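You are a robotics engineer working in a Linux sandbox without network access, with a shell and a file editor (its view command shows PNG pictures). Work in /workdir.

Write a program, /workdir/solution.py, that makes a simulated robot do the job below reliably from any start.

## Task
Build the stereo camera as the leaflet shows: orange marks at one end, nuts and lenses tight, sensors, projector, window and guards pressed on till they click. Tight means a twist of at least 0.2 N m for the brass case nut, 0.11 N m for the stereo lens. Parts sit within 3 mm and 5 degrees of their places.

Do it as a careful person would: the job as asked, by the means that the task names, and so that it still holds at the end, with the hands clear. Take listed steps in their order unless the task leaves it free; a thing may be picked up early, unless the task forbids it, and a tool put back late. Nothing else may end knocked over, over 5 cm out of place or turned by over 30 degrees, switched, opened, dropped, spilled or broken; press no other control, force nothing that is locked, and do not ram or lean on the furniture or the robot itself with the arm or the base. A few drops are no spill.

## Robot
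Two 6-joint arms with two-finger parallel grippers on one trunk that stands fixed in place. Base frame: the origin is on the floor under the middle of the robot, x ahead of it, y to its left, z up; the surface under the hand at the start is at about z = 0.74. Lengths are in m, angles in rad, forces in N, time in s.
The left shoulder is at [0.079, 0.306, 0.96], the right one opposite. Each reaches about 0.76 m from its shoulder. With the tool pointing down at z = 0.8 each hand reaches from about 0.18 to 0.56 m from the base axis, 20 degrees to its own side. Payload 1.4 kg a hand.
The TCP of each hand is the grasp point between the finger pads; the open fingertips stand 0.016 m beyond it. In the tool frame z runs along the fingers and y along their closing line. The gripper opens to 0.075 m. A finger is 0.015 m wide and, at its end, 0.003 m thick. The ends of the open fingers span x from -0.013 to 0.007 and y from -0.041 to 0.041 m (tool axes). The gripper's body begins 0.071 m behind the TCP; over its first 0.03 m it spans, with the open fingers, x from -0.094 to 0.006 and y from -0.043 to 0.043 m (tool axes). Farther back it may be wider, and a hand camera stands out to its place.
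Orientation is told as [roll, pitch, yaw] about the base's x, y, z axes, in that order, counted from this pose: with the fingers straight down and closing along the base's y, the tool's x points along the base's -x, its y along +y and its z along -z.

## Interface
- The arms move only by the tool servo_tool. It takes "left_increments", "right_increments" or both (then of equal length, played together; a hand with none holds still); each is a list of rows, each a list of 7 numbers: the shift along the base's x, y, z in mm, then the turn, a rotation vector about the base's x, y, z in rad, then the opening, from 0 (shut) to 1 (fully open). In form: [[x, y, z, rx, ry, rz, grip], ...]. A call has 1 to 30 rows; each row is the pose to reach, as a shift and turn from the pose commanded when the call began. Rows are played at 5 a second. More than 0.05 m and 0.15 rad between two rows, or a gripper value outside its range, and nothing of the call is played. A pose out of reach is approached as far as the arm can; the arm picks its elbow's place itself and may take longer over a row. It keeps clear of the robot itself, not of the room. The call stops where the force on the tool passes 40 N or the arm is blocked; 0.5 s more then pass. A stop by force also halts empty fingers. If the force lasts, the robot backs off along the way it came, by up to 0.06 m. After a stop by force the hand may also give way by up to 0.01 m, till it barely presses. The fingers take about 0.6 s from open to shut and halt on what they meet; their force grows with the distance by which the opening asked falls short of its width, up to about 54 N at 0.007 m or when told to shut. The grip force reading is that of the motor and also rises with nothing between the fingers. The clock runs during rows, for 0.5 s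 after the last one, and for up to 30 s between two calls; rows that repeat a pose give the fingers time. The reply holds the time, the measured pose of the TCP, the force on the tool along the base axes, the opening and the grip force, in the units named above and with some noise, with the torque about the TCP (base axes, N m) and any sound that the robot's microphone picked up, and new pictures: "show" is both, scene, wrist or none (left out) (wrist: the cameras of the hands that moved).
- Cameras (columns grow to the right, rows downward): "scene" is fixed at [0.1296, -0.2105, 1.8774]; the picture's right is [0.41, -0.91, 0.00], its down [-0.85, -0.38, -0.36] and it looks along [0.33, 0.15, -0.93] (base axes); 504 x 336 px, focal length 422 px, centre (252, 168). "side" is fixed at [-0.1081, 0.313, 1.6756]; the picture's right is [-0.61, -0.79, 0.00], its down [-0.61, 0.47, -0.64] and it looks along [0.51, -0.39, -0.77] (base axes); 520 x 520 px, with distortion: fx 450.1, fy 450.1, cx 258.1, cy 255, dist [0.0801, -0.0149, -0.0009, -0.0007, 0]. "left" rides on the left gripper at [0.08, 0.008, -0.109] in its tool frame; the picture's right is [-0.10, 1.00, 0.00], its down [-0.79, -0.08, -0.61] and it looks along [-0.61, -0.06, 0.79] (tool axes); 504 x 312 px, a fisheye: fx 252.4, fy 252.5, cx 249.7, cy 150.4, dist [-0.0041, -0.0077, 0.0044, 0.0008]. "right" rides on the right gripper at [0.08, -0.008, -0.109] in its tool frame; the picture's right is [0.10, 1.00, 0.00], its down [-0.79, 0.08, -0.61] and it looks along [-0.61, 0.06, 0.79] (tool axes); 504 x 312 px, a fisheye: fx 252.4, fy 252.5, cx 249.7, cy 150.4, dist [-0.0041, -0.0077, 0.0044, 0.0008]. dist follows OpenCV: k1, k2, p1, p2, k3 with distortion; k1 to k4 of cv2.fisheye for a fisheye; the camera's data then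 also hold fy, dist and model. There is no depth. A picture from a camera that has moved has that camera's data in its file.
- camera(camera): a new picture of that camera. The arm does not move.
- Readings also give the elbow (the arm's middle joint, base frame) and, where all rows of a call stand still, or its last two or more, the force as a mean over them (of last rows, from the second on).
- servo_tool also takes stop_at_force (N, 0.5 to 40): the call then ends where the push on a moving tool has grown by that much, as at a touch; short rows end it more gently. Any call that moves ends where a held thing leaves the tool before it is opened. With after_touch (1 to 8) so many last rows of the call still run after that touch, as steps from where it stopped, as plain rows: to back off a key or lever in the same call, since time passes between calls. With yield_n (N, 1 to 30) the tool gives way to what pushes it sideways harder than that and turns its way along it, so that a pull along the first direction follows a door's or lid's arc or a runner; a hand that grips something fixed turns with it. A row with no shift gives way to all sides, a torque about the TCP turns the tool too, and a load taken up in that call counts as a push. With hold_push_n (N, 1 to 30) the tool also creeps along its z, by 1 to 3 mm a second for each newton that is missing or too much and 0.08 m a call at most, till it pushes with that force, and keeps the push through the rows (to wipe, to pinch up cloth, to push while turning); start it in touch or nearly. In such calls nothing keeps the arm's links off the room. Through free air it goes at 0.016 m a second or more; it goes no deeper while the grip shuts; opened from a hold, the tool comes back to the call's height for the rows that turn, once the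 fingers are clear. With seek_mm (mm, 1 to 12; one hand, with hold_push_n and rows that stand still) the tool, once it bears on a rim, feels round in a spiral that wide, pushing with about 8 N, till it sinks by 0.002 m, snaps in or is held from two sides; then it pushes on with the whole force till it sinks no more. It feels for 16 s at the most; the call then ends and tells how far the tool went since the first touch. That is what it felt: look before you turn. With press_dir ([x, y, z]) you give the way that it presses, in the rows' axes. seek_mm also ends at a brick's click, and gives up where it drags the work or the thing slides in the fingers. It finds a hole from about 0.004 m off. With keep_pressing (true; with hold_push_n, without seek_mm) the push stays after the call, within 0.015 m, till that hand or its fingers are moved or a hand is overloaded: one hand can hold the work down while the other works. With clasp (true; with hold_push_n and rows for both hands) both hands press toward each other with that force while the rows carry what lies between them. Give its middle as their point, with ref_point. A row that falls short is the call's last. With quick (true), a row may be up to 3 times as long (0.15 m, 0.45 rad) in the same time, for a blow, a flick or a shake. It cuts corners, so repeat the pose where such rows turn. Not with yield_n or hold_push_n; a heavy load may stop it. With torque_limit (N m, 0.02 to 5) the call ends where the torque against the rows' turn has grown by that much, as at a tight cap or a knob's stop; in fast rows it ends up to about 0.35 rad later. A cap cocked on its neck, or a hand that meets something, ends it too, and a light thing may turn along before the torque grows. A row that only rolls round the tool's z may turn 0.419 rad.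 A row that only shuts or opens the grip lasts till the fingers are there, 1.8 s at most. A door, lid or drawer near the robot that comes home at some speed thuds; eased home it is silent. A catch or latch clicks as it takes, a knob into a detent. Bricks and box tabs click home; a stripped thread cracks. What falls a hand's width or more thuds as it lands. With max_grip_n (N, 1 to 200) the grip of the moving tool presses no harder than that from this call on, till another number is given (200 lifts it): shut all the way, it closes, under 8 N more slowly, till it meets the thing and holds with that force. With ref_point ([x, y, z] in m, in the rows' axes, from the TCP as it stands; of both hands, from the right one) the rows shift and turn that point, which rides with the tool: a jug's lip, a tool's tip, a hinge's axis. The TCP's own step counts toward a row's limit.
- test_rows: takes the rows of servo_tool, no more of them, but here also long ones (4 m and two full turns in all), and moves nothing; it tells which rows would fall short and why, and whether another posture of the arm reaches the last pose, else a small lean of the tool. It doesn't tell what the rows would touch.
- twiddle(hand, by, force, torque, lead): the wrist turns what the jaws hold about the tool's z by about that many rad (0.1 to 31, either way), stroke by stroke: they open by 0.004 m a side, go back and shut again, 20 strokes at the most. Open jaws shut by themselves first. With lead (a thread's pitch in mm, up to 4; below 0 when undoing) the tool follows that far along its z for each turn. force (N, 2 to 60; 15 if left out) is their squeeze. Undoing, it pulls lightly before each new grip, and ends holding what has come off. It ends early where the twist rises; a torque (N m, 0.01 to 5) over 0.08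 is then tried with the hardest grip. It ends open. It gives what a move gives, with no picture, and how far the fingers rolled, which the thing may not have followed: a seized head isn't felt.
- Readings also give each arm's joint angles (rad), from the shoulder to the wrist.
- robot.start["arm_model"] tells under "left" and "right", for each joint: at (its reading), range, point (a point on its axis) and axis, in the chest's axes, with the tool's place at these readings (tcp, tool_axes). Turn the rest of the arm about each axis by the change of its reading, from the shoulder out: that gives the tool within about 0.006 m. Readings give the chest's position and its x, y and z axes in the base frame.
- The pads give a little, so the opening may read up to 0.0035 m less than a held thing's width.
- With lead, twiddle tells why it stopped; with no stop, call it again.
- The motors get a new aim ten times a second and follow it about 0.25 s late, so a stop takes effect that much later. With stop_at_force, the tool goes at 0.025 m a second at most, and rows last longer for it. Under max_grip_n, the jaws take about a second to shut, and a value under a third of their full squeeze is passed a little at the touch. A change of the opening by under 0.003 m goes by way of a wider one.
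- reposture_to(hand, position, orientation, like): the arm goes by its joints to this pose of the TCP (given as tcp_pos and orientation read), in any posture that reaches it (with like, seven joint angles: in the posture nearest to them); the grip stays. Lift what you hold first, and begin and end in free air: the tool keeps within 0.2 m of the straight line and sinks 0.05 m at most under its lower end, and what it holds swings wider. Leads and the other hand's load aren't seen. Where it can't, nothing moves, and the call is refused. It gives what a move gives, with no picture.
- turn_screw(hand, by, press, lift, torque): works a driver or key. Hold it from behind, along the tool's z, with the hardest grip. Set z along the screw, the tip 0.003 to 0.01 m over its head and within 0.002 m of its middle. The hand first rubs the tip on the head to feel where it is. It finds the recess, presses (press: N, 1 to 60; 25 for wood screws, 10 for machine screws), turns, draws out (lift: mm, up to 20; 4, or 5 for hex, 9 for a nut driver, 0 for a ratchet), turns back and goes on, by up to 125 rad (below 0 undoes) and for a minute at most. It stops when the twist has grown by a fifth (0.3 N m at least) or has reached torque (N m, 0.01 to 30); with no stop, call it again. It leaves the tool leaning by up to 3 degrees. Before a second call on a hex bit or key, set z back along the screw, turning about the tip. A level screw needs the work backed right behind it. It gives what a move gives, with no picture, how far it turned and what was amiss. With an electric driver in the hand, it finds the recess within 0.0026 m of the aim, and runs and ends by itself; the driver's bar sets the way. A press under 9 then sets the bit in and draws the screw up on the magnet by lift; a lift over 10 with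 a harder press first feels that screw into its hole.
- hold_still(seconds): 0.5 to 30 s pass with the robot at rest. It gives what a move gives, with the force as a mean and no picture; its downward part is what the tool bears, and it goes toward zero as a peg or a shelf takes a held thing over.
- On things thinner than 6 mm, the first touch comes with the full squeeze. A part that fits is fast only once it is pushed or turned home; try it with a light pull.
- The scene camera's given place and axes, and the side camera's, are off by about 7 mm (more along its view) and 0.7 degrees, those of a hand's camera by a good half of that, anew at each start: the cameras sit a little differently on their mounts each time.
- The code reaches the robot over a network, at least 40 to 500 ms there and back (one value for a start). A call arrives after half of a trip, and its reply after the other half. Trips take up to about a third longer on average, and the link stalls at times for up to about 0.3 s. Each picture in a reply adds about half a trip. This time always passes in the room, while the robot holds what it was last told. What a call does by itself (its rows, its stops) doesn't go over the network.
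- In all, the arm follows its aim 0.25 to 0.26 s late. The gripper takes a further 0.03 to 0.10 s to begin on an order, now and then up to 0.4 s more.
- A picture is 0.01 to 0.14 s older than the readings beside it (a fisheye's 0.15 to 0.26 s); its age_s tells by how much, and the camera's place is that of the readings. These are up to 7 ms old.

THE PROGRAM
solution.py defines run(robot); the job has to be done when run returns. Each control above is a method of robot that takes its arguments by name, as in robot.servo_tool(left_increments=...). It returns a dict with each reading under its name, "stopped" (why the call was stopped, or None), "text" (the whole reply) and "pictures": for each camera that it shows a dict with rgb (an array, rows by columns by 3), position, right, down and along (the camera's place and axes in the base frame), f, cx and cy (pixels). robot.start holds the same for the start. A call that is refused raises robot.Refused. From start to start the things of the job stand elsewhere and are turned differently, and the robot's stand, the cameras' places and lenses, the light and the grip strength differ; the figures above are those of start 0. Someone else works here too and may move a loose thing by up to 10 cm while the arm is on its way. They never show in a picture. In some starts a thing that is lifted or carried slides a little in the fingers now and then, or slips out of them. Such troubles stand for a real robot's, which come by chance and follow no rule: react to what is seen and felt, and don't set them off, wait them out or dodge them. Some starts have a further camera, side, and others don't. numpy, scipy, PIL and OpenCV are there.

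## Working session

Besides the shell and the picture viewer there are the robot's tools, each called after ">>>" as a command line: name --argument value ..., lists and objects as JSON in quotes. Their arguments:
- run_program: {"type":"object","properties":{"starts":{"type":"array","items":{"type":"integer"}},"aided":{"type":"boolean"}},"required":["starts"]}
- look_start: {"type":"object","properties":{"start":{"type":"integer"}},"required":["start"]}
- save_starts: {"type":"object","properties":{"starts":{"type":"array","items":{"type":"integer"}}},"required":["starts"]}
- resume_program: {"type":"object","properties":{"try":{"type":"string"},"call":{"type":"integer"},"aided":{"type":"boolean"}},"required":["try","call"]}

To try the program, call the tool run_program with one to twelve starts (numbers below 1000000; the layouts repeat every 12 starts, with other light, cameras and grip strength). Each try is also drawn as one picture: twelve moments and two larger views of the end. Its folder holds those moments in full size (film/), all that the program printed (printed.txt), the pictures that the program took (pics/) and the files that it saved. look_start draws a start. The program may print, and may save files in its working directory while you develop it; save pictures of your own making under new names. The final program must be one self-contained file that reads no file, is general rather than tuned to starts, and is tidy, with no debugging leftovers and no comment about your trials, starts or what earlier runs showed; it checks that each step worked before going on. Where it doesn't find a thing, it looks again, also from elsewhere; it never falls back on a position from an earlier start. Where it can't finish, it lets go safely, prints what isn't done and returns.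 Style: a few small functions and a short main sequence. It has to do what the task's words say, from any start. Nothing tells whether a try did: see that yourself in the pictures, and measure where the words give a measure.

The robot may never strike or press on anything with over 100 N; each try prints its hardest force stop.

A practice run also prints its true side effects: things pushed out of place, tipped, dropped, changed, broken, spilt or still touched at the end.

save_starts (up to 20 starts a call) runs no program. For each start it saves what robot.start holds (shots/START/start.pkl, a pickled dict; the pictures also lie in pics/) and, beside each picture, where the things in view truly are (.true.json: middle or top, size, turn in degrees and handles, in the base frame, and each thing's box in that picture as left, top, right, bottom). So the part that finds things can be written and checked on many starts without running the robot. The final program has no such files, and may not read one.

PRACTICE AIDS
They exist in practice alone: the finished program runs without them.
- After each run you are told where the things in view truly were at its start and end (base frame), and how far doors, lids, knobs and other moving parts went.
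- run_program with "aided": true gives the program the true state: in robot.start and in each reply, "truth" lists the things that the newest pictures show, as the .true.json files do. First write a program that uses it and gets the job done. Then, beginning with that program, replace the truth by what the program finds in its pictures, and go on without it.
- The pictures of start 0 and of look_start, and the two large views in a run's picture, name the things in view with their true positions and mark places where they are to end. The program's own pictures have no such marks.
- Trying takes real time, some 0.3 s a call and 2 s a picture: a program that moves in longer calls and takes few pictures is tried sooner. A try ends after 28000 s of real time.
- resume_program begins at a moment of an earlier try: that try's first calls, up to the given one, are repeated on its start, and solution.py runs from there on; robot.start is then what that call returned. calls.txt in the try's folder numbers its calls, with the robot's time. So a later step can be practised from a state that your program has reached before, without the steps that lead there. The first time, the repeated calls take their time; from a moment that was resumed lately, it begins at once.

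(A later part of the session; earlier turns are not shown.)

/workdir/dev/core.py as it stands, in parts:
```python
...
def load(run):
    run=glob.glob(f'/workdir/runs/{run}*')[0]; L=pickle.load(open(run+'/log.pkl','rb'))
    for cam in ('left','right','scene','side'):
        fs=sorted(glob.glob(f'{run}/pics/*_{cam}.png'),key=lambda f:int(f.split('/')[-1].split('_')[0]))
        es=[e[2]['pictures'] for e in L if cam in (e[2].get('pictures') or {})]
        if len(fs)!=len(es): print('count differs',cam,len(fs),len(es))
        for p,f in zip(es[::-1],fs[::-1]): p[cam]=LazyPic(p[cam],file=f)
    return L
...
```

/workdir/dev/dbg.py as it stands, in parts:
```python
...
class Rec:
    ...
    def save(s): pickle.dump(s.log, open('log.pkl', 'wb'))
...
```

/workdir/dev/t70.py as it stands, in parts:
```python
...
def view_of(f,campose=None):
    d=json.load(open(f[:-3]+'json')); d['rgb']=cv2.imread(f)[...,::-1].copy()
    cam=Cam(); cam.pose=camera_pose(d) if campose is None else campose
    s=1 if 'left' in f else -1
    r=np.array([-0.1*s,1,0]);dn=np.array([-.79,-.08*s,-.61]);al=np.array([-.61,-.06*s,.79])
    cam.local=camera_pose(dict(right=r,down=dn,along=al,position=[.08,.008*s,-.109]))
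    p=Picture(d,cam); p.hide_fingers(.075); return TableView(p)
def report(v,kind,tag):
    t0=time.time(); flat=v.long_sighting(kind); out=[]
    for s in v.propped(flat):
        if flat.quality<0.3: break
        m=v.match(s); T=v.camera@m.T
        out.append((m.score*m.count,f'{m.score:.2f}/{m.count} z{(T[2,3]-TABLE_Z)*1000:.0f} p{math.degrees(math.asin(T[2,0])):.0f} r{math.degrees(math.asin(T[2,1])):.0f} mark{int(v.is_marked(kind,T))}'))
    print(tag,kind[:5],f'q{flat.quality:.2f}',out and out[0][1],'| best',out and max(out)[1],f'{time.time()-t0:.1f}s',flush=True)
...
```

```bash
cd /workdir; cat dev/src/e_find.py; sed -n 60,230p dev/src/g_cell.py
```

```text
# ---------------------------------------------------------------- finding things anew

WORK_AREA = np.array([[0.16, -0.66], [0.82, 0.66]])
LEAST_QUALITY = {"plate": 0.4, "shell": 0.5, "upturned shell": 0.5, "board": 0.5, "sensor": 0.75, "projector": 0.65,
                 "spacer": 0.42, "nut": 0.5, "window": 0.75, "lens": 0.78, "guard": 0.55}
Sighting = collections.namedtuple("Sighting", "quality kind pose")


def restings(fallen):
    """The ways in which small things can rest; only those of the given kinds may have fallen over."""
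    for kind, model in MODELS.items():
        for quarters in range(0 if kind in LONG_KINDS else 1 if kind not in fallen else 2 if kind == "spacer" else 3):
            yaws = range(0, 360, 15) if quarters == 1 else [0, 22, 45, 67] if kind == "sensor" else [0]
            yield from ((kind, model.resting(quarters, math.radians(yaw))) for yaw in yaws)


def correlate(image, template):
    return cv2.matchTemplate(image.astype(np.float32), template.astype(np.float32), cv2.TM_CCORR)


def explained(seen, valid, drawn, least_shown):
    """For each place of a drawing on an image, which share of the image's difference from the table it explains."""
    weight = (drawn ** 2).sum(-1)
    around = cv2.dilate((weight > 0).astype(np.uint8), np.ones((9, 9)))
    drawn = cv2.GaussianBlur(drawn, (0, 0), 0.8)
    shown = correlate(valid, (drawn ** 2).sum(-1))
    agreement = np.maximum(correlate(seen, drawn), 0)
    gain = np.clip(agreement / (np.abs(shown) + 1), 0.8, 1.25)
    share = gain * (2 * agreement - gain * shown) / (correlate((seen ** 2).sum(-1), around) + 0.02 * weight.sum() + 1)
    return np.where(correlate(valid, weight) > least_shown * weight.sum(), share, -1)


class TableView:
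    """A picture as its difference from the bare table, with the light evened out."""

    def __init__(self, picture):
        self.picture, self.camera, self.valid = picture, picture.camera.pose, picture.hidden == 0
        rows, columns = picture.hidden.shape
        self.rays = picture.rays(np.stack(np.meshgrid(np.arange(columns), np.arange(rows)), -1)) @ self.camera[:3, :3].T
        spots = self.spots(self.rays, 0)
        self.near = ((spots > WORK_AREA[0]) & (spots < WORK_AREA[1])).all(-1) & (self.rays[..., 2] < -0.55) & self.valid
        rgb = cv2.GaussianBlur(picture.rgb.astype(np.float32), (0, 0), 0.6) + 1
        table = np.median(rgb[self.near], axis=0) if self.near.any() else np.array(TABLE_GREY)
        for tolerance, blur in ((0.3, 30), (0.2, 15), (0.12, 10)):
            alike = (np.abs(rgb / table - 1).max(-1, keepdims=True) < tolerance) * np.ones(3, np.float32)
            table = (cv2.GaussianBlur(rgb * alike, (0, 0), blur) + 0.01 * table) / (cv2.GaussianBlur(alike, (0, 0), blur) + 0.01)
        self.seen = (np.minimum(rgb / table, 1.35) - 1) * TABLE_GREY * self.valid[..., None]

    def spots(self, rays, height):
        """Where rays meet the level plane at this height over the table."""
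        return self.camera[:2, 3] + rays[..., :2] * (TABLE_Z + height - self.camera[2, 3]) / np.minimum(rays[..., 2:], -1e-6)

    def pixels(self, T, points):
        return self.picture.project(apply(inverse(self.camera) @ T, points))

    def share_shown(self, model, T):
        pixels = self.pixels(T, model.outline)
        x, y = pixels[self.picture.shows(pixels)].round().astype(int).T
        return (self.near & self.valid)[y, x].sum() / len(pixels)

    def leave_out(self, model, T):
        mask = np.zeros(self.valid.shape, np.uint8)
        cv2.fillConvexPoly(mask, cv2.convexHull(self.pixels(T, model.outline).round().astype(np.int32)), 1)
        self.valid &= cv2.dilate(mask, np.ones((5, 5))) == 0
        self.seen[~self.valid] = 0

    def fit_small(self, kind, resting, pixel, reach, vivid=0):
        """The best place near a pixel for a small thing, which rests as given over the table's origin. Vivid stresses hues."""
        model = MODELS[kind]
        middle = model.middle_at(resting)
        T = shifted(resting, np.r_[self.spots(self.rays[pixel[::-1]], middle[2]) - middle[:2], TABLE_Z])
        outline = self.pixels(T, model.outline)
        (x0, y0), (x1, y1) = (outline.min(0) - 4).astype(int), (outline.max(0) + 6).astype(int)
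        rays = self.picture.rays(np.stack(np.meshgrid(np.arange(x0, x1), np.arange(y0, y1)), -1)) @ self.camera[:3, :3].T
        drawn = model.cast(apply(inverse(T), self.camera[:3, 3]), rays.reshape(-1, 3) @ T[:3, :3], T[2, :3])[2] - TABLE_GREY
        crop = np.float32([[1, 0, reach - x0], [0, 1, reach - y0]]), (x1 - x0 + 2 * reach, y1 - y0 + 2 * reach)
        seen, valid = (cv2.warpAffine(image.astype(np.float32), *crop) for image in (self.seen, self.valid))
        seen, drawn = (image + vivid * (image - image.mean(-1, keepdims=True)) for image in (seen, drawn.reshape(rays.shape)))
        shares = explained(seen, valid, drawn, 0.85)
        y, x = np.array(np.unravel_index(shares.argmax(), shares.shape)) - reach
        moved = self.spots(self.picture.rays([pixel, np.add(pixel, [x, y])]) @ self.camera[:3, :3].T, middle[2])
        return Sighting(shares.max(), kind, shifted(T, np.r_[moved[1] - moved[0], 0]))

    def small_sightings(self, fallen=()):
        """For each spot that stands out from its surroundings, the small thing that fits there best."""
        strength = np.linalg.norm(self.seen, axis=2).astype(np.float32)
        size = 0.01 * self.picture.focal[0] / (self.camera[2, 3] - TABLE_Z)
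        spot = cv2.GaussianBlur(strength, (0, 0), 0.6 * size) - cv2.GaussianBlur(strength, (0, 0), 1.8 * size)
        peaks = (spot == cv2.dilate(spot, np.ones((int(2 * size) | 1,) * 2))) & (spot > 5) & self.near & self.valid
        return [max((self.fit_small(*resting, (x, y), int(1.5 * size)) for resting in restings(fallen)), key=lambda s: s.quality)
                for y, x in np.argwhere(peaks)]

    def long_sighting(self, kind, step=0.004):
        """The best place and turn for a long thing, sought in the picture as seen from straight above."""
        model, spots = MODELS[kind], self.spots(self.rays[self.near], 0)
        half = int(model.radius / step) + 5
        lines = map(np.arange, spots.min(0) - half * step, spots.max(0) + half * step, [step] * 2)
        grid = np.stack(np.meshgrid(*lines, indexing="ij"), -1)
        top = upright(UP * (TABLE_Z + model.heights[model.half[:, 0] > 0.1, 1].max()))
        pixels = self.pixels(top, np.dstack([grid, np.zeros(grid.shape[:2])])).astype(np.float32)
        valid = cv2.remap((self.near & self.valid).astype(np.float32), pixels, None, cv2.INTER_NEAREST)
        seen = cv2.remap(self.seen.astype(np.float32), pixels, None, cv2.INTER_LINEAR) * valid[..., None]
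        rays = np.stack(np.meshgrid(*[np.arange(-half, half + 1) * step] * 2, [-5], indexing="ij"), -1).reshape(-1, 3)
        drawn = (model.cast(5 * UP, rays)[2] - TABLE_GREY).reshape(2 * half + 1, -1, 3)
        sightings = []
        for yaw in range(0, 360, 6):
            turned = cv2.warpAffine(drawn, cv2.getRotationMatrix2D((half, half), yaw, 1), drawn.shape[:2])
            shares = explained(seen, valid, turned, 0.75)
            place = grid[half:, half:][np.unravel_index(shares.argmax(), shares.shape)]
            sightings.append(Sighting(shares.max(), kind, upright([*place, TABLE_Z], math.radians(yaw))))
        return max(sightings, key=lambda sighting: sighting.quality)

    def propped(self, sighting):
        """The sighting of a long thing as it would be with one end or both lying on something."""
        ray = sighting.pose[:3, 3] - self.camera[:3, 3]
        for one, other in itertools.product((0, 0.02, 0.04), repeat=2):
            T = shifted(sighting.pose, ray * (one + other) / 2 / ray[2])
            yield sighting._replace(pose=T @ twist([0, 0, 0, 0, (one - other) / 0.25, 0]))

    def orange(self, model, T):
        """For some pixels where the thing's orange mark should show, whether it does."""
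        mark = (model.colour == ORANGE).all(1).argmax()
        pixels = self.pixels(T, [[model.middle[mark, 0], y * MM, model.heights[mark, 1]] for y in range(-16, 17, 4)])
        x, y = pixels[self.picture.shows(pixels)].round().astype(int).T
        return self.seen[y, x, 0] - self.seen[y, x, 2] > 80

    def is_marked(self, kind, T):
        """Whether the mark, which tells a long thing's ends apart, is where it should be: on an upturned shell, at neither."""
        if kind != "upturned shell":
            return self.orange(MODELS[kind], T).sum() > 3
        ends = [self.orange(MODELS["shell"], T @ upright(UP * 0.006, yaw)) for yaw in (0, math.pi)]
        return all(len(end) > 4 and end.sum() < 3 for end in ends)

    def match(self, sighting):
        _, kind, T = sighting
        return Match(self.picture, lambda at: visible_edges(self.picture, MODELS[kind], at, []), inverse(self.camera) @ T,
                     spread([6, 6, 10], 40) if kind in LONG_KINDS else spread(2, 30) + on_table(0, 100, T))

    def confirm(self, sighting):
        """The match of the sighted thing's edges, or None where the picture doesn't bear the sighting out."""
        if sighting.quality < LEAST_QUALITY[sighting.kind]:
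            return None
        match = self.match(sighting)
        marked = sighting.kind not in LONG_KINDS or self.is_marked(sighting.kind, self.camera @ match.T)
        return match if match.score > 0.72 and marked else None


def identify(views, spot):
    """The small thing near a spot that fits all the views best, however it rests, as sighted in the last view."""
    last_pixel = np.array(views[0].valid.shape[::-1]) - 1
    pixels = [tuple(view.pixels(np.eye(4), spot).astype(int).clip(0, last_pixel)) for view in views]
    fits = [[view.fit_small(*resting, pixel, 16, 2) for view, pixel in zip(views, pixels)] for resting in restings(MODELS)]
    shares = np.array([[max(sighting.quality, 0) for sighting in fit] for fit in fits]).mean(1)
    standing = np.array([lean_of(fit[0].pose) < 0.1 for fit in fits])
    tried = [*np.argsort(-shares)[:8], np.argmax(shares * standing)]
    scores, counts = np.array([[(m.score, m.count) for m in map(TableView.match, views, fits[i])] for i in tried]).mean(1).T
    qualities = (2 * shares[tried] + scores * (counts / max(*counts, 1)) ** 0.3) / 3 + 0.015 * standing[tried]
    return fits[tried[qualities.argmax()]][-1]._replace(quality=qualities.max())
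        return [thing for thing in self.things if thing.kind == kind and thing.parent is None]

    def small_parts(self):
        """The small things that rest on the table."""
        return [thing for thing in self.things
                if thing.parent is None and thing.kind not in LONG_KINDS and thing.middle[2] < TABLE_Z + thing.model.radius]

    def others(self, *left_out):
        return [thing for thing in self.things if thing not in left_out]

    def forget(self, thing):
        if thing in self.things:
            self.things.remove(thing)
            self.belief.remove(thing)

    def add(self, kind, place, shift, turn):
        thing = Thing(self.belief, kind, None, place, on_table(shift, turn, place))
        self.things = sorted(self.things + [thing], key=lambda t: -t.model.radius)
        return thing

    def may_lean(self, kind):
        return kind == "upturned shell" or kind in ("shell", "board") and kind in self.fallen

    def admit(self, sighting, match):
        thing = self.add(sighting.kind, slid(sighting.pose, match.picture.camera.pose @ match.T), 50, 300)
        if self.may_lean(thing.kind):
            thing.loosen(spread([0, 0, 15], [200, 100, 0]))
        believe(match, thing)
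        return thing

    def look(self, arm, reach=0.25):
        """Updates the belief from the hand camera. Returns for each thing in view how well it shows."""
        self.picture, found = arm.picture(), {}
        self.picture.hide_fingers(arm.width)
        near = [thing for thing in self.things if np.linalg.norm(thing.position - arm.camera.position) < reach + thing.model.radius]
        for _ in range(2):
            for thing in near:
                if not found.get(thing):
                    found[thing] = recognise(self.picture, thing, self.things)
            standing = [found[thing] for thing in near if thing is not arm.held and found[thing] is not None]
            if any(standing) or not standing:
                break
            arm.doubt()
        return found

    def scan_long(self, arm):
        """Looks, and also takes in long things that lie in new places."""
        found = self.look(arm, 0.56)
        for kind in LONG_KINDS:
            known = self.the(kind)
            if kind == "upturned shell" and (self.the("shell") or "shell" not in self.fallen):
                self.forget(known)
            elif known is None or known.parent is None and found.get(known) == 0:
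                view = TableView(self.picture)
                flat = view.long_sighting(kind)
                fits = [(sighting, view.confirm(sighting)) for sighting in (view.propped(flat) if self.may_lean(kind) else [flat])]
                sighting, match = max(fits, key=lambda fit: fit[1].score * fit[1].count if fit[1] else 0)
                if match and known and kind == "plate":
                    believe(match, known)
                    found = self.look(arm, 0.56)
                elif match:
                    self.forget(known)
                    found[self.admit(sighting, match)] = match.score
        return found

    def scan(self, arm):
        """The same for all things; small ones that have gone are forgotten."""
        found, view, taken = self.scan_long(arm), TableView(self.picture), []
        loose = [thing for thing in self.things if thing.parent is None and thing.kind not in LONG_KINDS and not thing.quarters]
        for thing in self.others(*loose):
            if thing.parent is not None or thing.kind == "plate" or thing.quarters or found.get(thing):
                view.leave_out(thing.model, thing.pose)
        gone = {thing for thing in loose if found.get(thing) == 0 and view.share_shown(thing.model, thing.pose) == 1}
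        for sighting in sorted(view.small_sightings(), key=lambda s: -s.quality):
            place = MODELS[sighting.kind].middle_at(sighting.pose)
            match = all(np.linalg.norm(place - other) > 0.022 for other in taken) and view.confirm(sighting)
            if match:
                taken.append(place)
                there = {thing for thing in loose if np.linalg.norm(thing.middle - place) < 0.022}
                same = {thing for thing in there if thing.kind == sighting.kind and found.get(thing) != 0}
                gone |= there - same
                if not same:
                    found[self.admit(sighting, match)] = match.score
        for thing in gone:
            self.forget(thing)
        return found

    def survey(self, enough, scan):
        """Goes over the table with both hand cameras, a few views at a time, until enough is found."""
        for first, arm in itertools.product(range(0, len(VIEWS), 4), self.arms):
            for view in VIEWS[first:first + 4]:
                if enough():
                    return
                self.view_from(arm, mirrored(arm, view), scan)

    def view_from(self, arm, goal, scan):
        arm.opening = FULL_OPENING
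        self.visit(arm, pose_of(raised(arm, stance_of(arm.hand, goal), 0, 0.7)))
        if not arm.calibrated:
            arm.calibrate_camera()
        return scan(arm)

    def vantages(self, spot):
        """Three poses of one hand from which it sees a spot, as near and as far apart as there is room for; or none."""
        turns, heights, tilts = np.array(list(itertools.product(np.arange(-1.4, 1.5, 0.2), (0.075, 0.1, 0.125), (0.2, 0.5)))).T
        above, points, choices = spot + np.outer(heights, UP), hand_points(FULL_OPENING), []
        for arm in self.arms:
            poses = tool_pose(above, bearing(arm.hand, spot) + turns, tilts) @ upright([0.04, 0, 0])
            x, _, z = carried(points, poses).T
            free = (ease(arm, poses, 0.6) > 0.5) & (clearance(points, poses, self.things) > 0.018) & (x < self.far_limit(z)).all(0)
            costs = np.abs(turns - np.c_[[-1.4, 1.4, 0]]) + 8 * heights + 0.3 * tilts + 100 * ~free
            choices.append((costs.min(1).sum() + 0.1 * (arm is not self.busy), [(arm, poses[i]) for i in costs.argmin(1) if free[i]]))
        return min(choices, key=lambda choice: choice[0])[1]

    def inspect(self, spot):
        """Looks at a spot on the table from three sides, and takes in the small thing there, however it rests."""
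        vantages, views = self.vantages(np.r_[spot[:2], TABLE_Z]), []
        if not vantages:
            return
        there = [thing for thing in self.small_parts() if math.dist(thing.middle[:2], spot[:2]) < 0.018]
        for arm, goal in vantages:
            self.view_from(arm, goal, self.scan_long)
            views.append(TableView(self.picture))
            for thing in self.others(*there):
                views[-1].leave_out(thing.model, thing.pose)
        for thing in there:
            self.forget(thing)
        quality, kind, place = identify(views, spot)
        if quality > 0.85 * LEAST_QUALITY[kind]:
            self.add(kind, place, 4, 120).inspected = True
            self.look(arm)

    def find(self, kind):
        """Makes sure of a loose part of this kind. If one may have fallen over, each spot that could be it is inspected."""
        fallen, spots, done = kind in self.fallen - set(LONG_KINDS), [], []

        def search(arm):
            self.scan(arm)
            if fallen:
                view = TableView(self.picture)
                for thing in self.others(*self.small_parts()):
                    view.leave_out(thing.model, thing.pose)
                spots[:] = [MODELS[kind].middle_at(s.pose) for s in sorted(view.small_sightings([kind]), key=lambda s: -s.quality)
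                            if s.kind == kind and s.quality > 0.3]

        def found():
            for thing in self.small_parts():
                if fallen and thing.kind == kind and not thing.inspected:
                    self.inspect(thing.middle)
            for spot in spots:
                on_bench = self.the("plate").position[0] - TABLE_EDGE < spot[0] < self.far_limit(0.8)
                if on_bench and not self.loose(kind) and all(math.dist(spot, other) > 0.02 for other in done):
                    done.append(spot)
                    self.inspect(spot)
            return self.loose(kind) or self.loose("upturned " + kind)

        self.survey(found, search)
        if not found():
            raise Trouble(f"no {kind} is to be seen")

    def locate(self, arm):
        """Learns on the plate where the hand truly is, from scratch if the pictures don't bear out what is believed."""
        plate = self.the("plate")
        for _ in range(3):
            goals = (shifted(mirrored(arm, view), plate.position) for view in PLATE_VIEWS)
            shown = (self.view_from(arm, goal, self.scan_long).get(plate) for goal in goals)
            if all(itertools.islice(shown, 1, None)):
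                return
            arm.unlearn()
        raise Trouble(f"the {arm.hand} hand's camera doesn't make out the base plate")
```

```bash
cd /workdir; sed -n 180,216p dev/src/f_plan.py; cat dev/x6.py; cat dev/t70.py; cat dev/lg.sh; sed -n 105,135p dev/src/b_shapes.py
```

```text
        if value.max() > 0.25:
            return goals[np.argmax(value + 0.2 * last.max(0) - self.detour(goals))]
        return self.stopover(stops, last.max(1, keepdims=True))[1]


def somersault():
    """Tool poses, in an upturned shell's frame, that raise one end till it hangs, swing the other through and lay it down upright."""
    length, leans = END_GRIP.x + MODELS["shell"].extent[0], np.linspace(0.5, math.pi / 2, 5)
    x = 0.115 - length * np.sin(leans) + 0.015 * np.cos(leans)
    z = 0.004 + length * np.cos(leans) + 0.015 * np.sin(leans)
    pads = np.array([[0.115, 0, length + 0.025], [x[0], 0, length + 0.012], *np.c_[x, 0 * x, z]])
    T = tool_pose(pads, 0, np.r_[0.3, 0.8, np.linspace(0.8, 0.35, 5)])
    return np.array([END_GRIP.tool(0.0, 0.35), *shifted(T, -T[:, :3, :3] @ PAD)])


def somersault_merits(arms, places, obstacles):
    """For each arm and each place, how well an upturned shell can be turned over there."""
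    ways = places[:, None] @ somersault()
    return np.array([np.minimum(ease(arm, ways, 0.55).min(1), merit(arm, ways[:, [0, -1]], FULL_OPENING, obstacles).min(1))
                     for arm in arms])


def widest_stroke(arms, kind, position, obstacles):
    """The arm, tilt and range of yaws that turn a round thing farthest in one stroke. A bent arm is steadier."""
    grip, strokes = GRIPS[kind][0], []
    for arm, tilt, bend in itertools.product(arms, TILTS, (0.5, 0.75)):
        yaws = bearing(arm.hand, position) + np.radians(np.arange(-110, 111, 5))
        tools = shifted(grip.tool(yaws, tilt), position)
        good = ((ease(arm, tools, bend) > 0.4) & (ease(arm, shifted(tools, UP * (MODELS[kind].height - grip.tips + 0.012))) > 0)
                & (clearance(hand_points(grip.width + 9 * MM), tools, obstacles) > 2.2 * MM))
        runs = [yaws[list(run)] for usable, run in itertools.groupby(range(len(yaws)), good.__getitem__) if usable]
        runs = [run[max(0, len(run) - 34) // 2:][:34] for run in runs if len(run) > 4]
        steadiness = 4 * bend - 0.6 * abs(tilt - 0.3) - 0.3 * len(arm.mishaps)
        strokes += [(np.ptp(run) + steadiness, arm, tilt, run[-1], run[0]) for run in runs]
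    if not strokes:
        raise Trouble(f"there is no room to turn the {kind}")
    return max(strokes, key=lambda stroke: stroke[0])[1:]

# ======== experiment: let the long parts go in mid carry, and recover
class Done(Exception): pass
T0 = time.time(); RNG = [None]; NDROP = [0]; KIND = ['shell']; DROPPING = [True]
@wrap(Arm, 'play')
def _(old, arm, *a, **k):
    if time.time() - T0 > LIMIT: raise Done()
    old(arm, *a, **k)
def state_of(kind):
    t = [t for t in REC.camera(camera='scene')['truth'] if t['name'].endswith(kind)]
    return t, [(t['tilt'], t['foot_top_z']) for t in t]
@wrap(G, 'turn_over')
def _(old, cell, arm, thing):
    tell(f'FLIP#{len(REC.log)} {arm.hand[0]}'); old(cell, arm, thing); tell('->', state_of('shell')[1])
@wrap(Arm, 'follow')
def _(old, arm, poses, **k):
    old(arm, poses, **k)
    if sys._getframe(2).f_code.co_name == 'turn_over': tell(state_of('shell')[1], f'w{arm.width*1000:.0f} F{arm.reply[arm.hand + "_grasp_force"]}')
@wrap(G, 'keep_down')
def _(old, cell, arm, thing, seat):
    bears, calls = Seat.bears, []
    Seat.bears = lambda s, t: bool(calls.append(1) or len(calls) > 1) and bears(s, t)
    n = len(REC.log); old(cell, arm, thing, seat); Seat.bears = bears; tell(f'(kd#{n} {len(REC.log) - n} {tr(thing)})')
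@wrap(Cell, 'visit')
def _(old, cell, arm, goal):
    if DROPPING[0] and arm.held and arm.held.kind == KIND[0] and sys._getframe(2).f_code.co_name in ('hover_over', 'set_down'):
        thing = arm.held
        poses = list(paced(arm, cell.route(arm, goal), 0.12)); k = int(len(poses) * (0.25 + 0.7 * RNG[0].random()))
        arm.follow(poses[:k]); rest = poses[k:k + 3]; NDROP[0] += 1
        arm.held = None; arm.opening = min(0.075, arm.width + 0.02); arm.follow(rest, rest=1); cell.forget(thing)
        cell.park(arm); t, text = state_of(thing.kind)
        tell(f'[DROP#{len(REC.log)-1} w{arm.held_width*1000:.0f}', text, ']')
        DROPPING[0] = bool(t) and t[0]['tilt'] < 4 and t[0]['foot_top_z'][0] < 0.744 and NDROP[0] < 3
        raise Slipped('test')
    old(cell, arm, goal)
@wrap(G, 'insert')
def _(old, cell, arm, seat):
    if seat.step.kind == 'shell' and not DROPPING[0]: tell('IN HAND', state_of('shell')[1]); put_aside(cell, arm); raise Done()
    old(cell, arm, seat)
LIMIT = 600
def body(robot):
    RNG[0] = np.random.default_rng(int(robot.start['pictures']['left']['rgb'].sum()))
    cell = Cell(robot); persist(cell, 'plate', Cell.get_bearings)
    p = cell.the('plate').position
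    if abs(p[0] - 0.475) < 0.02 and abs(p[1] + 0.07) < 0.02:
        for step in STEPS[:4]: fit(cell, step)
    else:
        KIND[0] = 'board' if p[1] > 0.06 or p[0] < 0.45 else 'shell'
        fit(cell, STEPS[0 if KIND[0] == 'board' else 6])
def run(robot):
    global REC
    REC = Rec(robot)
    try: body(REC)
    except (Done, Trouble): pass
    except BaseException: traceback.print_exc(file=LOG); raise
    finally: REC.save(); print(' '.join(BRIEF)[:1000], f'| {REC.clock:.0f}s wall {time.time()-T0:.0f}')
import sys; sys.path.insert(0,'/workdir/dev')
from core import *
import json,time
class Cam: pass
def view_of(f,campose=None):
    d=json.load(open(f[:-3]+'json')); d['rgb']=cv2.imread(f)[...,::-1].copy()
    cam=Cam(); cam.pose=camera_pose(d) if campose is None else campose
    s=1 if 'left' in f else -1
    r=np.array([-0.1*s,1,0]);dn=np.array([-.79,-.08*s,-.61]);al=np.array([-.61,-.06*s,.79])
    cam.local=camera_pose(dict(right=r,down=dn,along=al,position=[.08,.008*s,-.109]))
    p=Picture(d,cam); p.hide_fingers(.075); return TableView(p)
def report(v,kind,tag):
    t0=time.time(); flat=v.long_sighting(kind); out=[]
    for s in v.propped(flat):
        if flat.quality<0.3: break
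        m=v.match(s); T=v.camera@m.T
        out.append((m.score*m.count,f'{m.score:.2f}/{m.count} z{(T[2,3]-TABLE_Z)*1000:.0f} p{math.degrees(math.asin(T[2,0])):.0f} r{math.degrees(math.asin(T[2,1])):.0f} mark{int(v.is_marked(kind,T))}'))
    print(tag,kind[:5],f'q{flat.quality:.2f}',out and out[0][1],'| best',out and max(out)[1],f'{time.time()-t0:.1f}s',flush=True)
if __name__=='__main__':
    for n in (260,261,262,263,271,272,273,275):
        v=view_of(f'/workdir/runs/038_start3603/pics/{n}_right.png')
        for k in ('shell','upturned shell'): report(v,k,n)
    L=load('039_start3601')
    for i in range(34,62):
        e=L[i]
        if 'camera' in e[3]:
            h=e[3]['hand']; f=e[2]['pictures'][h]['file']; report(view_of(f,e[3]['camera']),'board',i)
#!/bin/bash
# lg.sh run from to [grep -v pattern]
awk -v a=$2 -v b=$3 '{n=substr($1,2)+0} n>=a && n<=b' /workdir/runs/$1*/log.txt | grep -v "${4:-^$}" | sed 's/   look / /; s/\[ */[/g; s/  */ /g' | cut -c1-${W:-230}
        beside = np.where(self.round, np.hypot(offset[..., 0], offset[..., 1]) - self.half[:, 0], (offset - self.half).max(-1))
        z = points[..., None, 2]
        return np.maximum(beside, np.maximum(z - self.heights[:, 1], self.heights[:, 0] - z)).min(-1)


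ENDS = (-1, 1)
LONG_KINDS = ("plate", "shell", "board", "upturned shell")
CORNERS = list(itertools.product(ENDS, ENDS))
MODELS = {
    "plate": Model(
        box(0, 0, 153.6, 39.5, 0, 6, BEIGE, "t"), box(0, 0, 132, 28, 6.4, 14.3, BLACK),
        box(0, 0, 94.8, 13.75, 14.3, 17.3, LILAC, "t"), box(-105.1, 0, 6.75, 23.8, 14.3, 14.5, ORANGE, "t"),
        *[cylinder(e * STUD_X, 6.6, 14.3, 17.1, STEEL, "t") for e in ENDS],
        *[cylinder(e * STUD_X, 3, 17.1, 60, (130, 130, 130), "s") for e in ENDS],
        *[box(e * 123.5, f * 32.3, 9, 3.3, 6, 12.2, BEIGE, "t") for e, f in CORNERS],
        *[box(e * 136.4, f * 26, 3.3, 9.6, 6, 12.2, BEIGE, "t") for e, f in CORNERS]),
    "board": Model(
        box(0, 0, 125, 22, 0.8, 2, GREEN, "tb"), box(-102.8, 0, 6.4, 22, 2, 2.1, ORANGE, "t"),
        *[box(x, 0, half, half, 2, 7.3, CREAM, "t") for x, half in ((0, 7.6), (-LENS_X, 5.6), (LENS_X, 5.6))],
        *[box(e * SINK_X, 0, 7.8, 14, 2, 18, (125, 125, 128), "s") for e in ENDS]),
    "shell": Model(
        box(0, 0, 132, 28, 1, 30.5, BLUE), box(-96.5, 0, 6.4, 24.7, 30.5, 30.7, ORANGE, "t"),
        *[cylinder(e * LENS_X, 17.4, 30.5, 38, STEEL, "t") for e in ENDS],
        *[disc(e * LENS_X, 12.9, 38, (50, 60, 80)) for e in ENDS]),
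    "upturned shell": Model(box(0, 0, 132, 28, 7.5, 37, BLUE), *[cylinder(e * LENS_X, 17.4, 0, 7.5, STEEL, "") for e in ENDS]),
    "sensor": Model(
        box(0, 0, 13.8, 13.8, 0, 14.5, BLACK), box(0, 0, 8.9, 8.9, 14.5, 16.1, GOLD, "t"),
        box(0, 0, 6.5, 6.5, 16.1, 16.2, (70, 135, 140), "t"), box(0, 0, 6, 6, -0.05, 0, (25, 25, 25), "")),
    "projector": Model(
        cylinder(0, 14.3, 0, 16.1, RED), cylinder(0, 8.2, 16.1, 18.7, RED, "t"), disc(0, 5.9, 19.1, (60, 60, 60)),
        cylinder(0, 9.5, -0.05, 0, (165, 25, 20), "")),
```

```bash
cd /workdir; grep -n "upturned" runs/040_start3600/log.txt | cut -c1-200 | head -20; echo; grep -n "upturned" runs/040_start3608/log.txt | cut -c1-220 | head -8; cat runs/040_start3600/printed.txt | cut -c1-1200; cat runs/040_start3608/printed.txt | cut -c1-1200
```

```text
56:#46 223s admit upturned shell B[325.6 68.0 1.9 y165.3 t1.2]T? [0.542, -0.445] q0.70 s0.99
58:#46 223s PICK upturned shell B[325.6 68.0 1.9 y165.3 t1.2]T? right merit 0.79 grip x0
59:#47 235s   look scan_long r(0.542 -0.448 0.833 y76 t9) lag[-0.3  0.3 -2.3] F[-3.3  1.4 -0.7] Mz-0.05 w71.9 upturned shell B[325.8 68.2 1.2 y164.7 t0.7]T? pla97/28 upt90/106 gua!30/71 gua91/185 len7
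61:#48 242s   look straddle r(0.544 -0.450 0.809 y75 t8) lag[-0.5  1.  -1.7] F[ 1.2 -1.   0. ] Mz0.01 w71.9 upturned shell B[325.8 68.2 1.2 y164.7 t0.5]T? upt91/111 gua90/241
62:#52 248s   look straddle r(0.545 -0.449 0.772 y75 t8) lag[-1.4  1.  -3.6] F[-0.9 -0.7  0.5] Mz0.01 w71.9 upturned shell B[325.7 68.3 1.2 y164.7 t0.5]T? upt91/67 gua83/223 len85/91
63:#54 252s   look pick_up r(0.544 -0.447 0.804 y75 t8) lag[ 6.2 -2.5 18.4] F[-0.4 -0.6 -4.2] Mz0.03 w55.8 upturned shell B[325.0 67.1 33.1 y164.7 t1.0]T? upt*100/52 gua86/226 len84/125
64:#54 252s picked r(0.544 -0.447 0.804 y75 t8) lag[ 6.2 -2.5 18.4] F[-0.4 -0.6 -4.2] Mz0.03 w55.8 upturned shell B[325.0 67.1 33.1 y164.7 t1.0]T?
66:#55 260s   look scan_long r(0.286 -0.205 0.829 y90 t8) lag[2.9 0.6 3.1] F[ 0.5  0.2 -1.6] Mz0.00 w55.7 upturned shell B[79.0 -188.0 58.4 y179.0 t0.3]T? pla96/467 upt*75/38 boa!21/13 gua82/27 win99/
67:#56 264s   look set_down r(0.288 -0.202 0.786 y90 t8) lag[ 3.  -0.5  3. ] F[-0.7 -0.5 -2. ] Mz-0.01 w55.7 upturned shell B[76.3 -185.9 15.3 y179.1 t0.4]T? pla99/366 upt*100/52 win83/85
68:#60 272s   look set_down r(0.284 -0.204 0.819 y90 t8) lag[0.5 0.7 2.7] F[ 0.2  1.1 -1.1] Mz-0.01 w72.7 upturned shell B[76.3 -188.4 0.1 y179.4 t0.0] pla96/411 upt96/116 gua!47/18 win99/101
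70:#60 272s PICK upturned shell B[76.3 -188.4 0.1 y179.4 t0.0] right merit 1.00 grip x70
71:#61 275s   look scan_long r(0.284 -0.136 0.829 y90 t20) lag[0.5 1.5 0.6] F[-1.  -0.5  0.2] Mz0.02 w72.7 upturned shell B[76.4 -188.3 0.1 y179.4 t0.0] pla97/436 upt94/81 boa!52/50 pro93/99 win93/100
72:#62 278s   look straddle r(0.287 -0.134 0.808 y90 t20) lag[-1.8  0.8 -1.3] F[0.3 0.1 1.3] Mz0.03 w72.7 upturned shell B[76.5 -188.3 0.1 y179.4 t0.0] pla98/397 upt99/89 win96/105 spa82/74
73:#65 283s   look straddle r(0.286 -0.133 0.771 y90 t20) lag[-0.4  0.3 -0.7] F[-0.3  0.7  0.4] Mz0.01 w72.7 upturned shell B[76.5 -188.3 0.1 y179.4 t0.0] pla97/295 upt98/90 win76/82 spa69/62
74:#67 287s   look pick_up r(0.284 -0.135 0.808 y90 t20) lag[5.  1.7 6. ] F[ 1.   0.3 -4.6] Mz0.02 w55.7 upturned shell B[78.1 -189.8 38.1 y179.1 t0.4]T? pla98/381 upt*80/57 win99/106 spa80/49
75:#67 287s picked r(0.284 -0.135 0.808 y90 t20) lag[5.  1.7 6. ] F[ 1.   0.3 -4.6] Mz0.02 w55.7 upturned shell B[78.1 -189.8 38.1 y179.1 t0.4]T?
76:#68 289s forget upturned shell B[78.0 -189.8 4.3 y178.9 t0.0]T? turn_over
98:#92 404s admit upturned shell B[-304.7 -282.4 29.7 y-179.7 t3.6]T? [0.186, 0.182] q0.72 s0.96
99:#92 404s forget upturned shell B[-304.7 -282.4 29.7 y-179.7 t3.6]T? right_shell
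103:#94 420s admit upturned shell B[81.3 -189.6 -5.9 y-1.7 t1.1]T? [0.283, -0.202] q0.54 s0.79

61:#52 243s admit upturned shell B[-297.6 -284.0 17.5 y-180.0 t0.2]T? [0.194, 0.174] q0.72 s0.92
62:#52 243s forget upturned shell B[-297.6 -284.0 17.5 y-180.0 t0.2]T? right_shell
found@129s all she:r > [DROP#38 w35 [(180, [0.74, 0.778])] ] <#38 test> upt:r > FLIP#61 r upt:r [(110, [0.755, 1.017])] w56 F6.5 [(80, [0.74, 1.007])] w56 F52.8 [(7, [0.74, 0.812])] w56 F6.5 -> [(0, [0.74, 0.778])] <#92 the shell lies upside down and can't be turned over> upt:l > FLIP#116 l upt:l [(78, [0.761, 1.027])] w56 F5.7 [(107, [0.738, 1.002])] w56 F53.5 [(176, [0.736, 0.794])] w56 F6.2 -> [(180, [0.74, 0.778])] | 674s wall 601
found@132s all she:r [DROP#41 w56 [(13, [0.74, 0.828])] ] <#41 test> <#52 the shell lies upside down and can't be turned over> she:r IN HAND [(11, [0.776, 0.864])] > | 316s wall 322
```

```bash
cd /workdir; cat > dev/t74.py <<'E'
from t70 import *
for run,rng in (('040_start3600',range(84,96)),('040_start3608',range(46,56))):
    L=load(run)
    for i in rng:
        e=L[i]
        if 'camera' in e[3] and e[2].get('pictures'):
            h=e[3]['hand']
            if h not in e[2]['pictures']: continue
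            f=e[2]['pictures'][h]['file']; v=view_of(f,e[3]['camera']); print(f)
            for k in ('shell','upturned shell'): report(v,k,i)
E
cd dev; cat src/[a-y]_*.py > /dev/null; OMP_NUM_THREADS=4 python t74.py
```

```text
/workdir/runs/040_start3600/pics/114_left.png
84 shell q0.58 0.14/59 z0 p-1 r0 mark0 | best 0.15/63 z33 p-5 r-0 mark0 1.5s
84 uptur q0.57 0.36/51 z-1 p-1 r0 mark1 | best 0.37/51 z12 p3 r1 mark1 1.1s
/workdir/runs/040_start3600/pics/115_left.png
85 shell q0.71 0.18/106 z-5 p0 r-0 mark0 | best 0.18/106 z-5 p0 r-0 mark0 1.4s
85 uptur q0.73 0.29/74 z-3 p-0 r0 mark1 | best 0.34/73 z16 p-2 r-0 mark1 1.3s
/workdir/runs/040_start3600/pics/118_right.png
87 shell q0.58 0.29/116 z-12 p4 r5 mark0 | best 0.39/151 z14 p-3 r3 mark0 1.4s
87 uptur q0.57 0.62/114 z1 p-0 r-4 mark0 | best 0.63/116 z5 p-0 r-3 mark0 1.4s
/workdir/runs/040_start3600/pics/119_right.png
88 shell q0.58 0.95/464 z0 p-0 r0 mark0 | best 0.95/464 z0 p-0 r0 mark0 2.1s
88 uptur q0.59 0.92/185 z-5 p0 r-0 mark0 | best 0.92/188 z-4 p1 r-1 mark0 1.7s
/workdir/runs/040_start3600/pics/121_right.png
89 shell q0.36 0.14/59 z4 p-1 r-1 mark0 | best 0.19/74 z21 p5 r0 mark0 1.2s
89 uptur q0.31 0.14/34 z-6 p-3 r-0 mark0 | best 0.17/36 z29 p-6 r-0 mark0 1.1s
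/workdir/runs/040_start3600/pics/122_right.png
90 shell q0.67 0.16/87 z-2 p1 r-2 mark0 | best 0.16/87 z21 p-5 r-1 mark0 1.3s
90 uptur q0.70 0.35/76 z-9 p-2 r-2 mark1 | best 0.36/77 z-3 p2 r-2 mark1 1.2s
/workdir/runs/040_start3600/pics/125_left.png
92 shell q0.71 0.29/146 z34 p-4 r1 mark0 | best 0.32/141 z35 p-2 r0 mark0 2.3s
92 uptur q0.72 0.69/134 z27 p2 r-0 mark1 | best 0.96/142 z30 p4 r-0 mark1 1.7s
/workdir/runs/040_start3600/pics/126_left.png
93 shell q0.28 [] | best [] 0.4s
93 uptur q0.17 [] | best [] 0.4s
/workdir/runs/040_start3600/pics/127_left.png
94 shell q0.62 0.41/197 z10 p-2 r8 mark0 | best 0.91/476 z-0 p-0 r0 mark0 2.1s
94 uptur q0.54 0.79/168 z-6 p1 r0 mark1 | best 0.79/168 z-6 p1 r0 mark1 1.2s
/workdir/runs/040_start3600/pics/128_left.png
95 shell q0.25 [] | best [] 0.3s
95 uptur q0.17 [] | best [] 0.3s
/workdir/runs/040_start3608/pics/071_right.png
47 shell q0.54 0.37/156 z-21 p-2 r-3 mark0 | best 0.37/174 z0 p-1 r10 mark0 1.8s
47 uptur q0.56 0.29/51 z-17 p-2 r1 mark1 | best 0.58/81 z50 p-1 r-4 mark0 0.8s
/workdir/runs/040_start3608/pics/072_right.png
48 shell q0.52 0.23/93 z4 p-0 r-0 mark0 | best 0.23/93 z4 p-0 r-0 mark0 1.3s
48 uptur q0.46 0.40/71 z-0 p0 r-3 mark0 | best 0.40/71 z-0 p0 r-3 mark0 1.1s
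/workdir/runs/040_start3608/pics/074_right.png
49 shell q0.74 0.90/296 z21 p-7 r-8 mark0 | best 0.97/301 z24 p-8 r-9 mark0 1.7s
49 uptur q0.74 0.93/156 z16 p-7 r-9 mark0 | best 0.93/156 z16 p-7 r-9 mark0 1.2s
/workdir/runs/040_start3608/pics/075_right.png
50 shell q0.71 0.13/63 z-4 p-2 r1 mark0 | best 0.14/65 z24 p3 r1 mark0 1.2s
50 uptur q0.73 0.34/74 z-11 p-2 r-2 mark1 | best 0.34/74 z-11 p-2 r-2 mark1 1.2s
/workdir/runs/040_start3608/pics/078_left.png
52 shell q0.70 0.22/125 z17 p-6 r0 mark0 | best 0.33/148 z24 p-0 r0 mark0 2.3s
52 uptur q0.72 0.66/139 z15 p3 r-0 mark1 | best 0.92/139 z17 p0 r-0 mark1 1.8s
/workdir/runs/040_start3608/pics/080_left.png
53 shell q0.32 0.22/119 z-3 p-2 r-5 mark0 | best 0.28/164 z-3 p-3 r4 mark0 2.2s
53 uptur q0.22 [] | best [] 0.4s
/workdir/runs/040_start3608/pics/081_left.png
54 shell q0.31 0.42/205 z1 p1 r1 mark1 | best 0.42/205 z1 p1 r1 mark1 2.3s
54 uptur q0.18 [] | best [] 0.4s
/workdir/runs/040_start3608/pics/083_left.png
55 shell q0.21 [] | best [] 0.3s
55 uptur q0.10 [] | best [] 0.3s
```

```bash
cd /workdir; python -c "
from PIL import Image
fs=['runs/040_start3600/pics/125_left.png','runs/040_start3608/pics/078_left.png','runs/040_start3600/pics/119_right.png','runs/040_start3600/pics/127_left.png']
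o=Image.new('RGB',(1008,624))
for i,f in enumerate(fs): o.paste(Image.open(f),((i%2)*504,(i//2)*312))
o.save('/tmp/a.png')"
```

```text
(no output)
```

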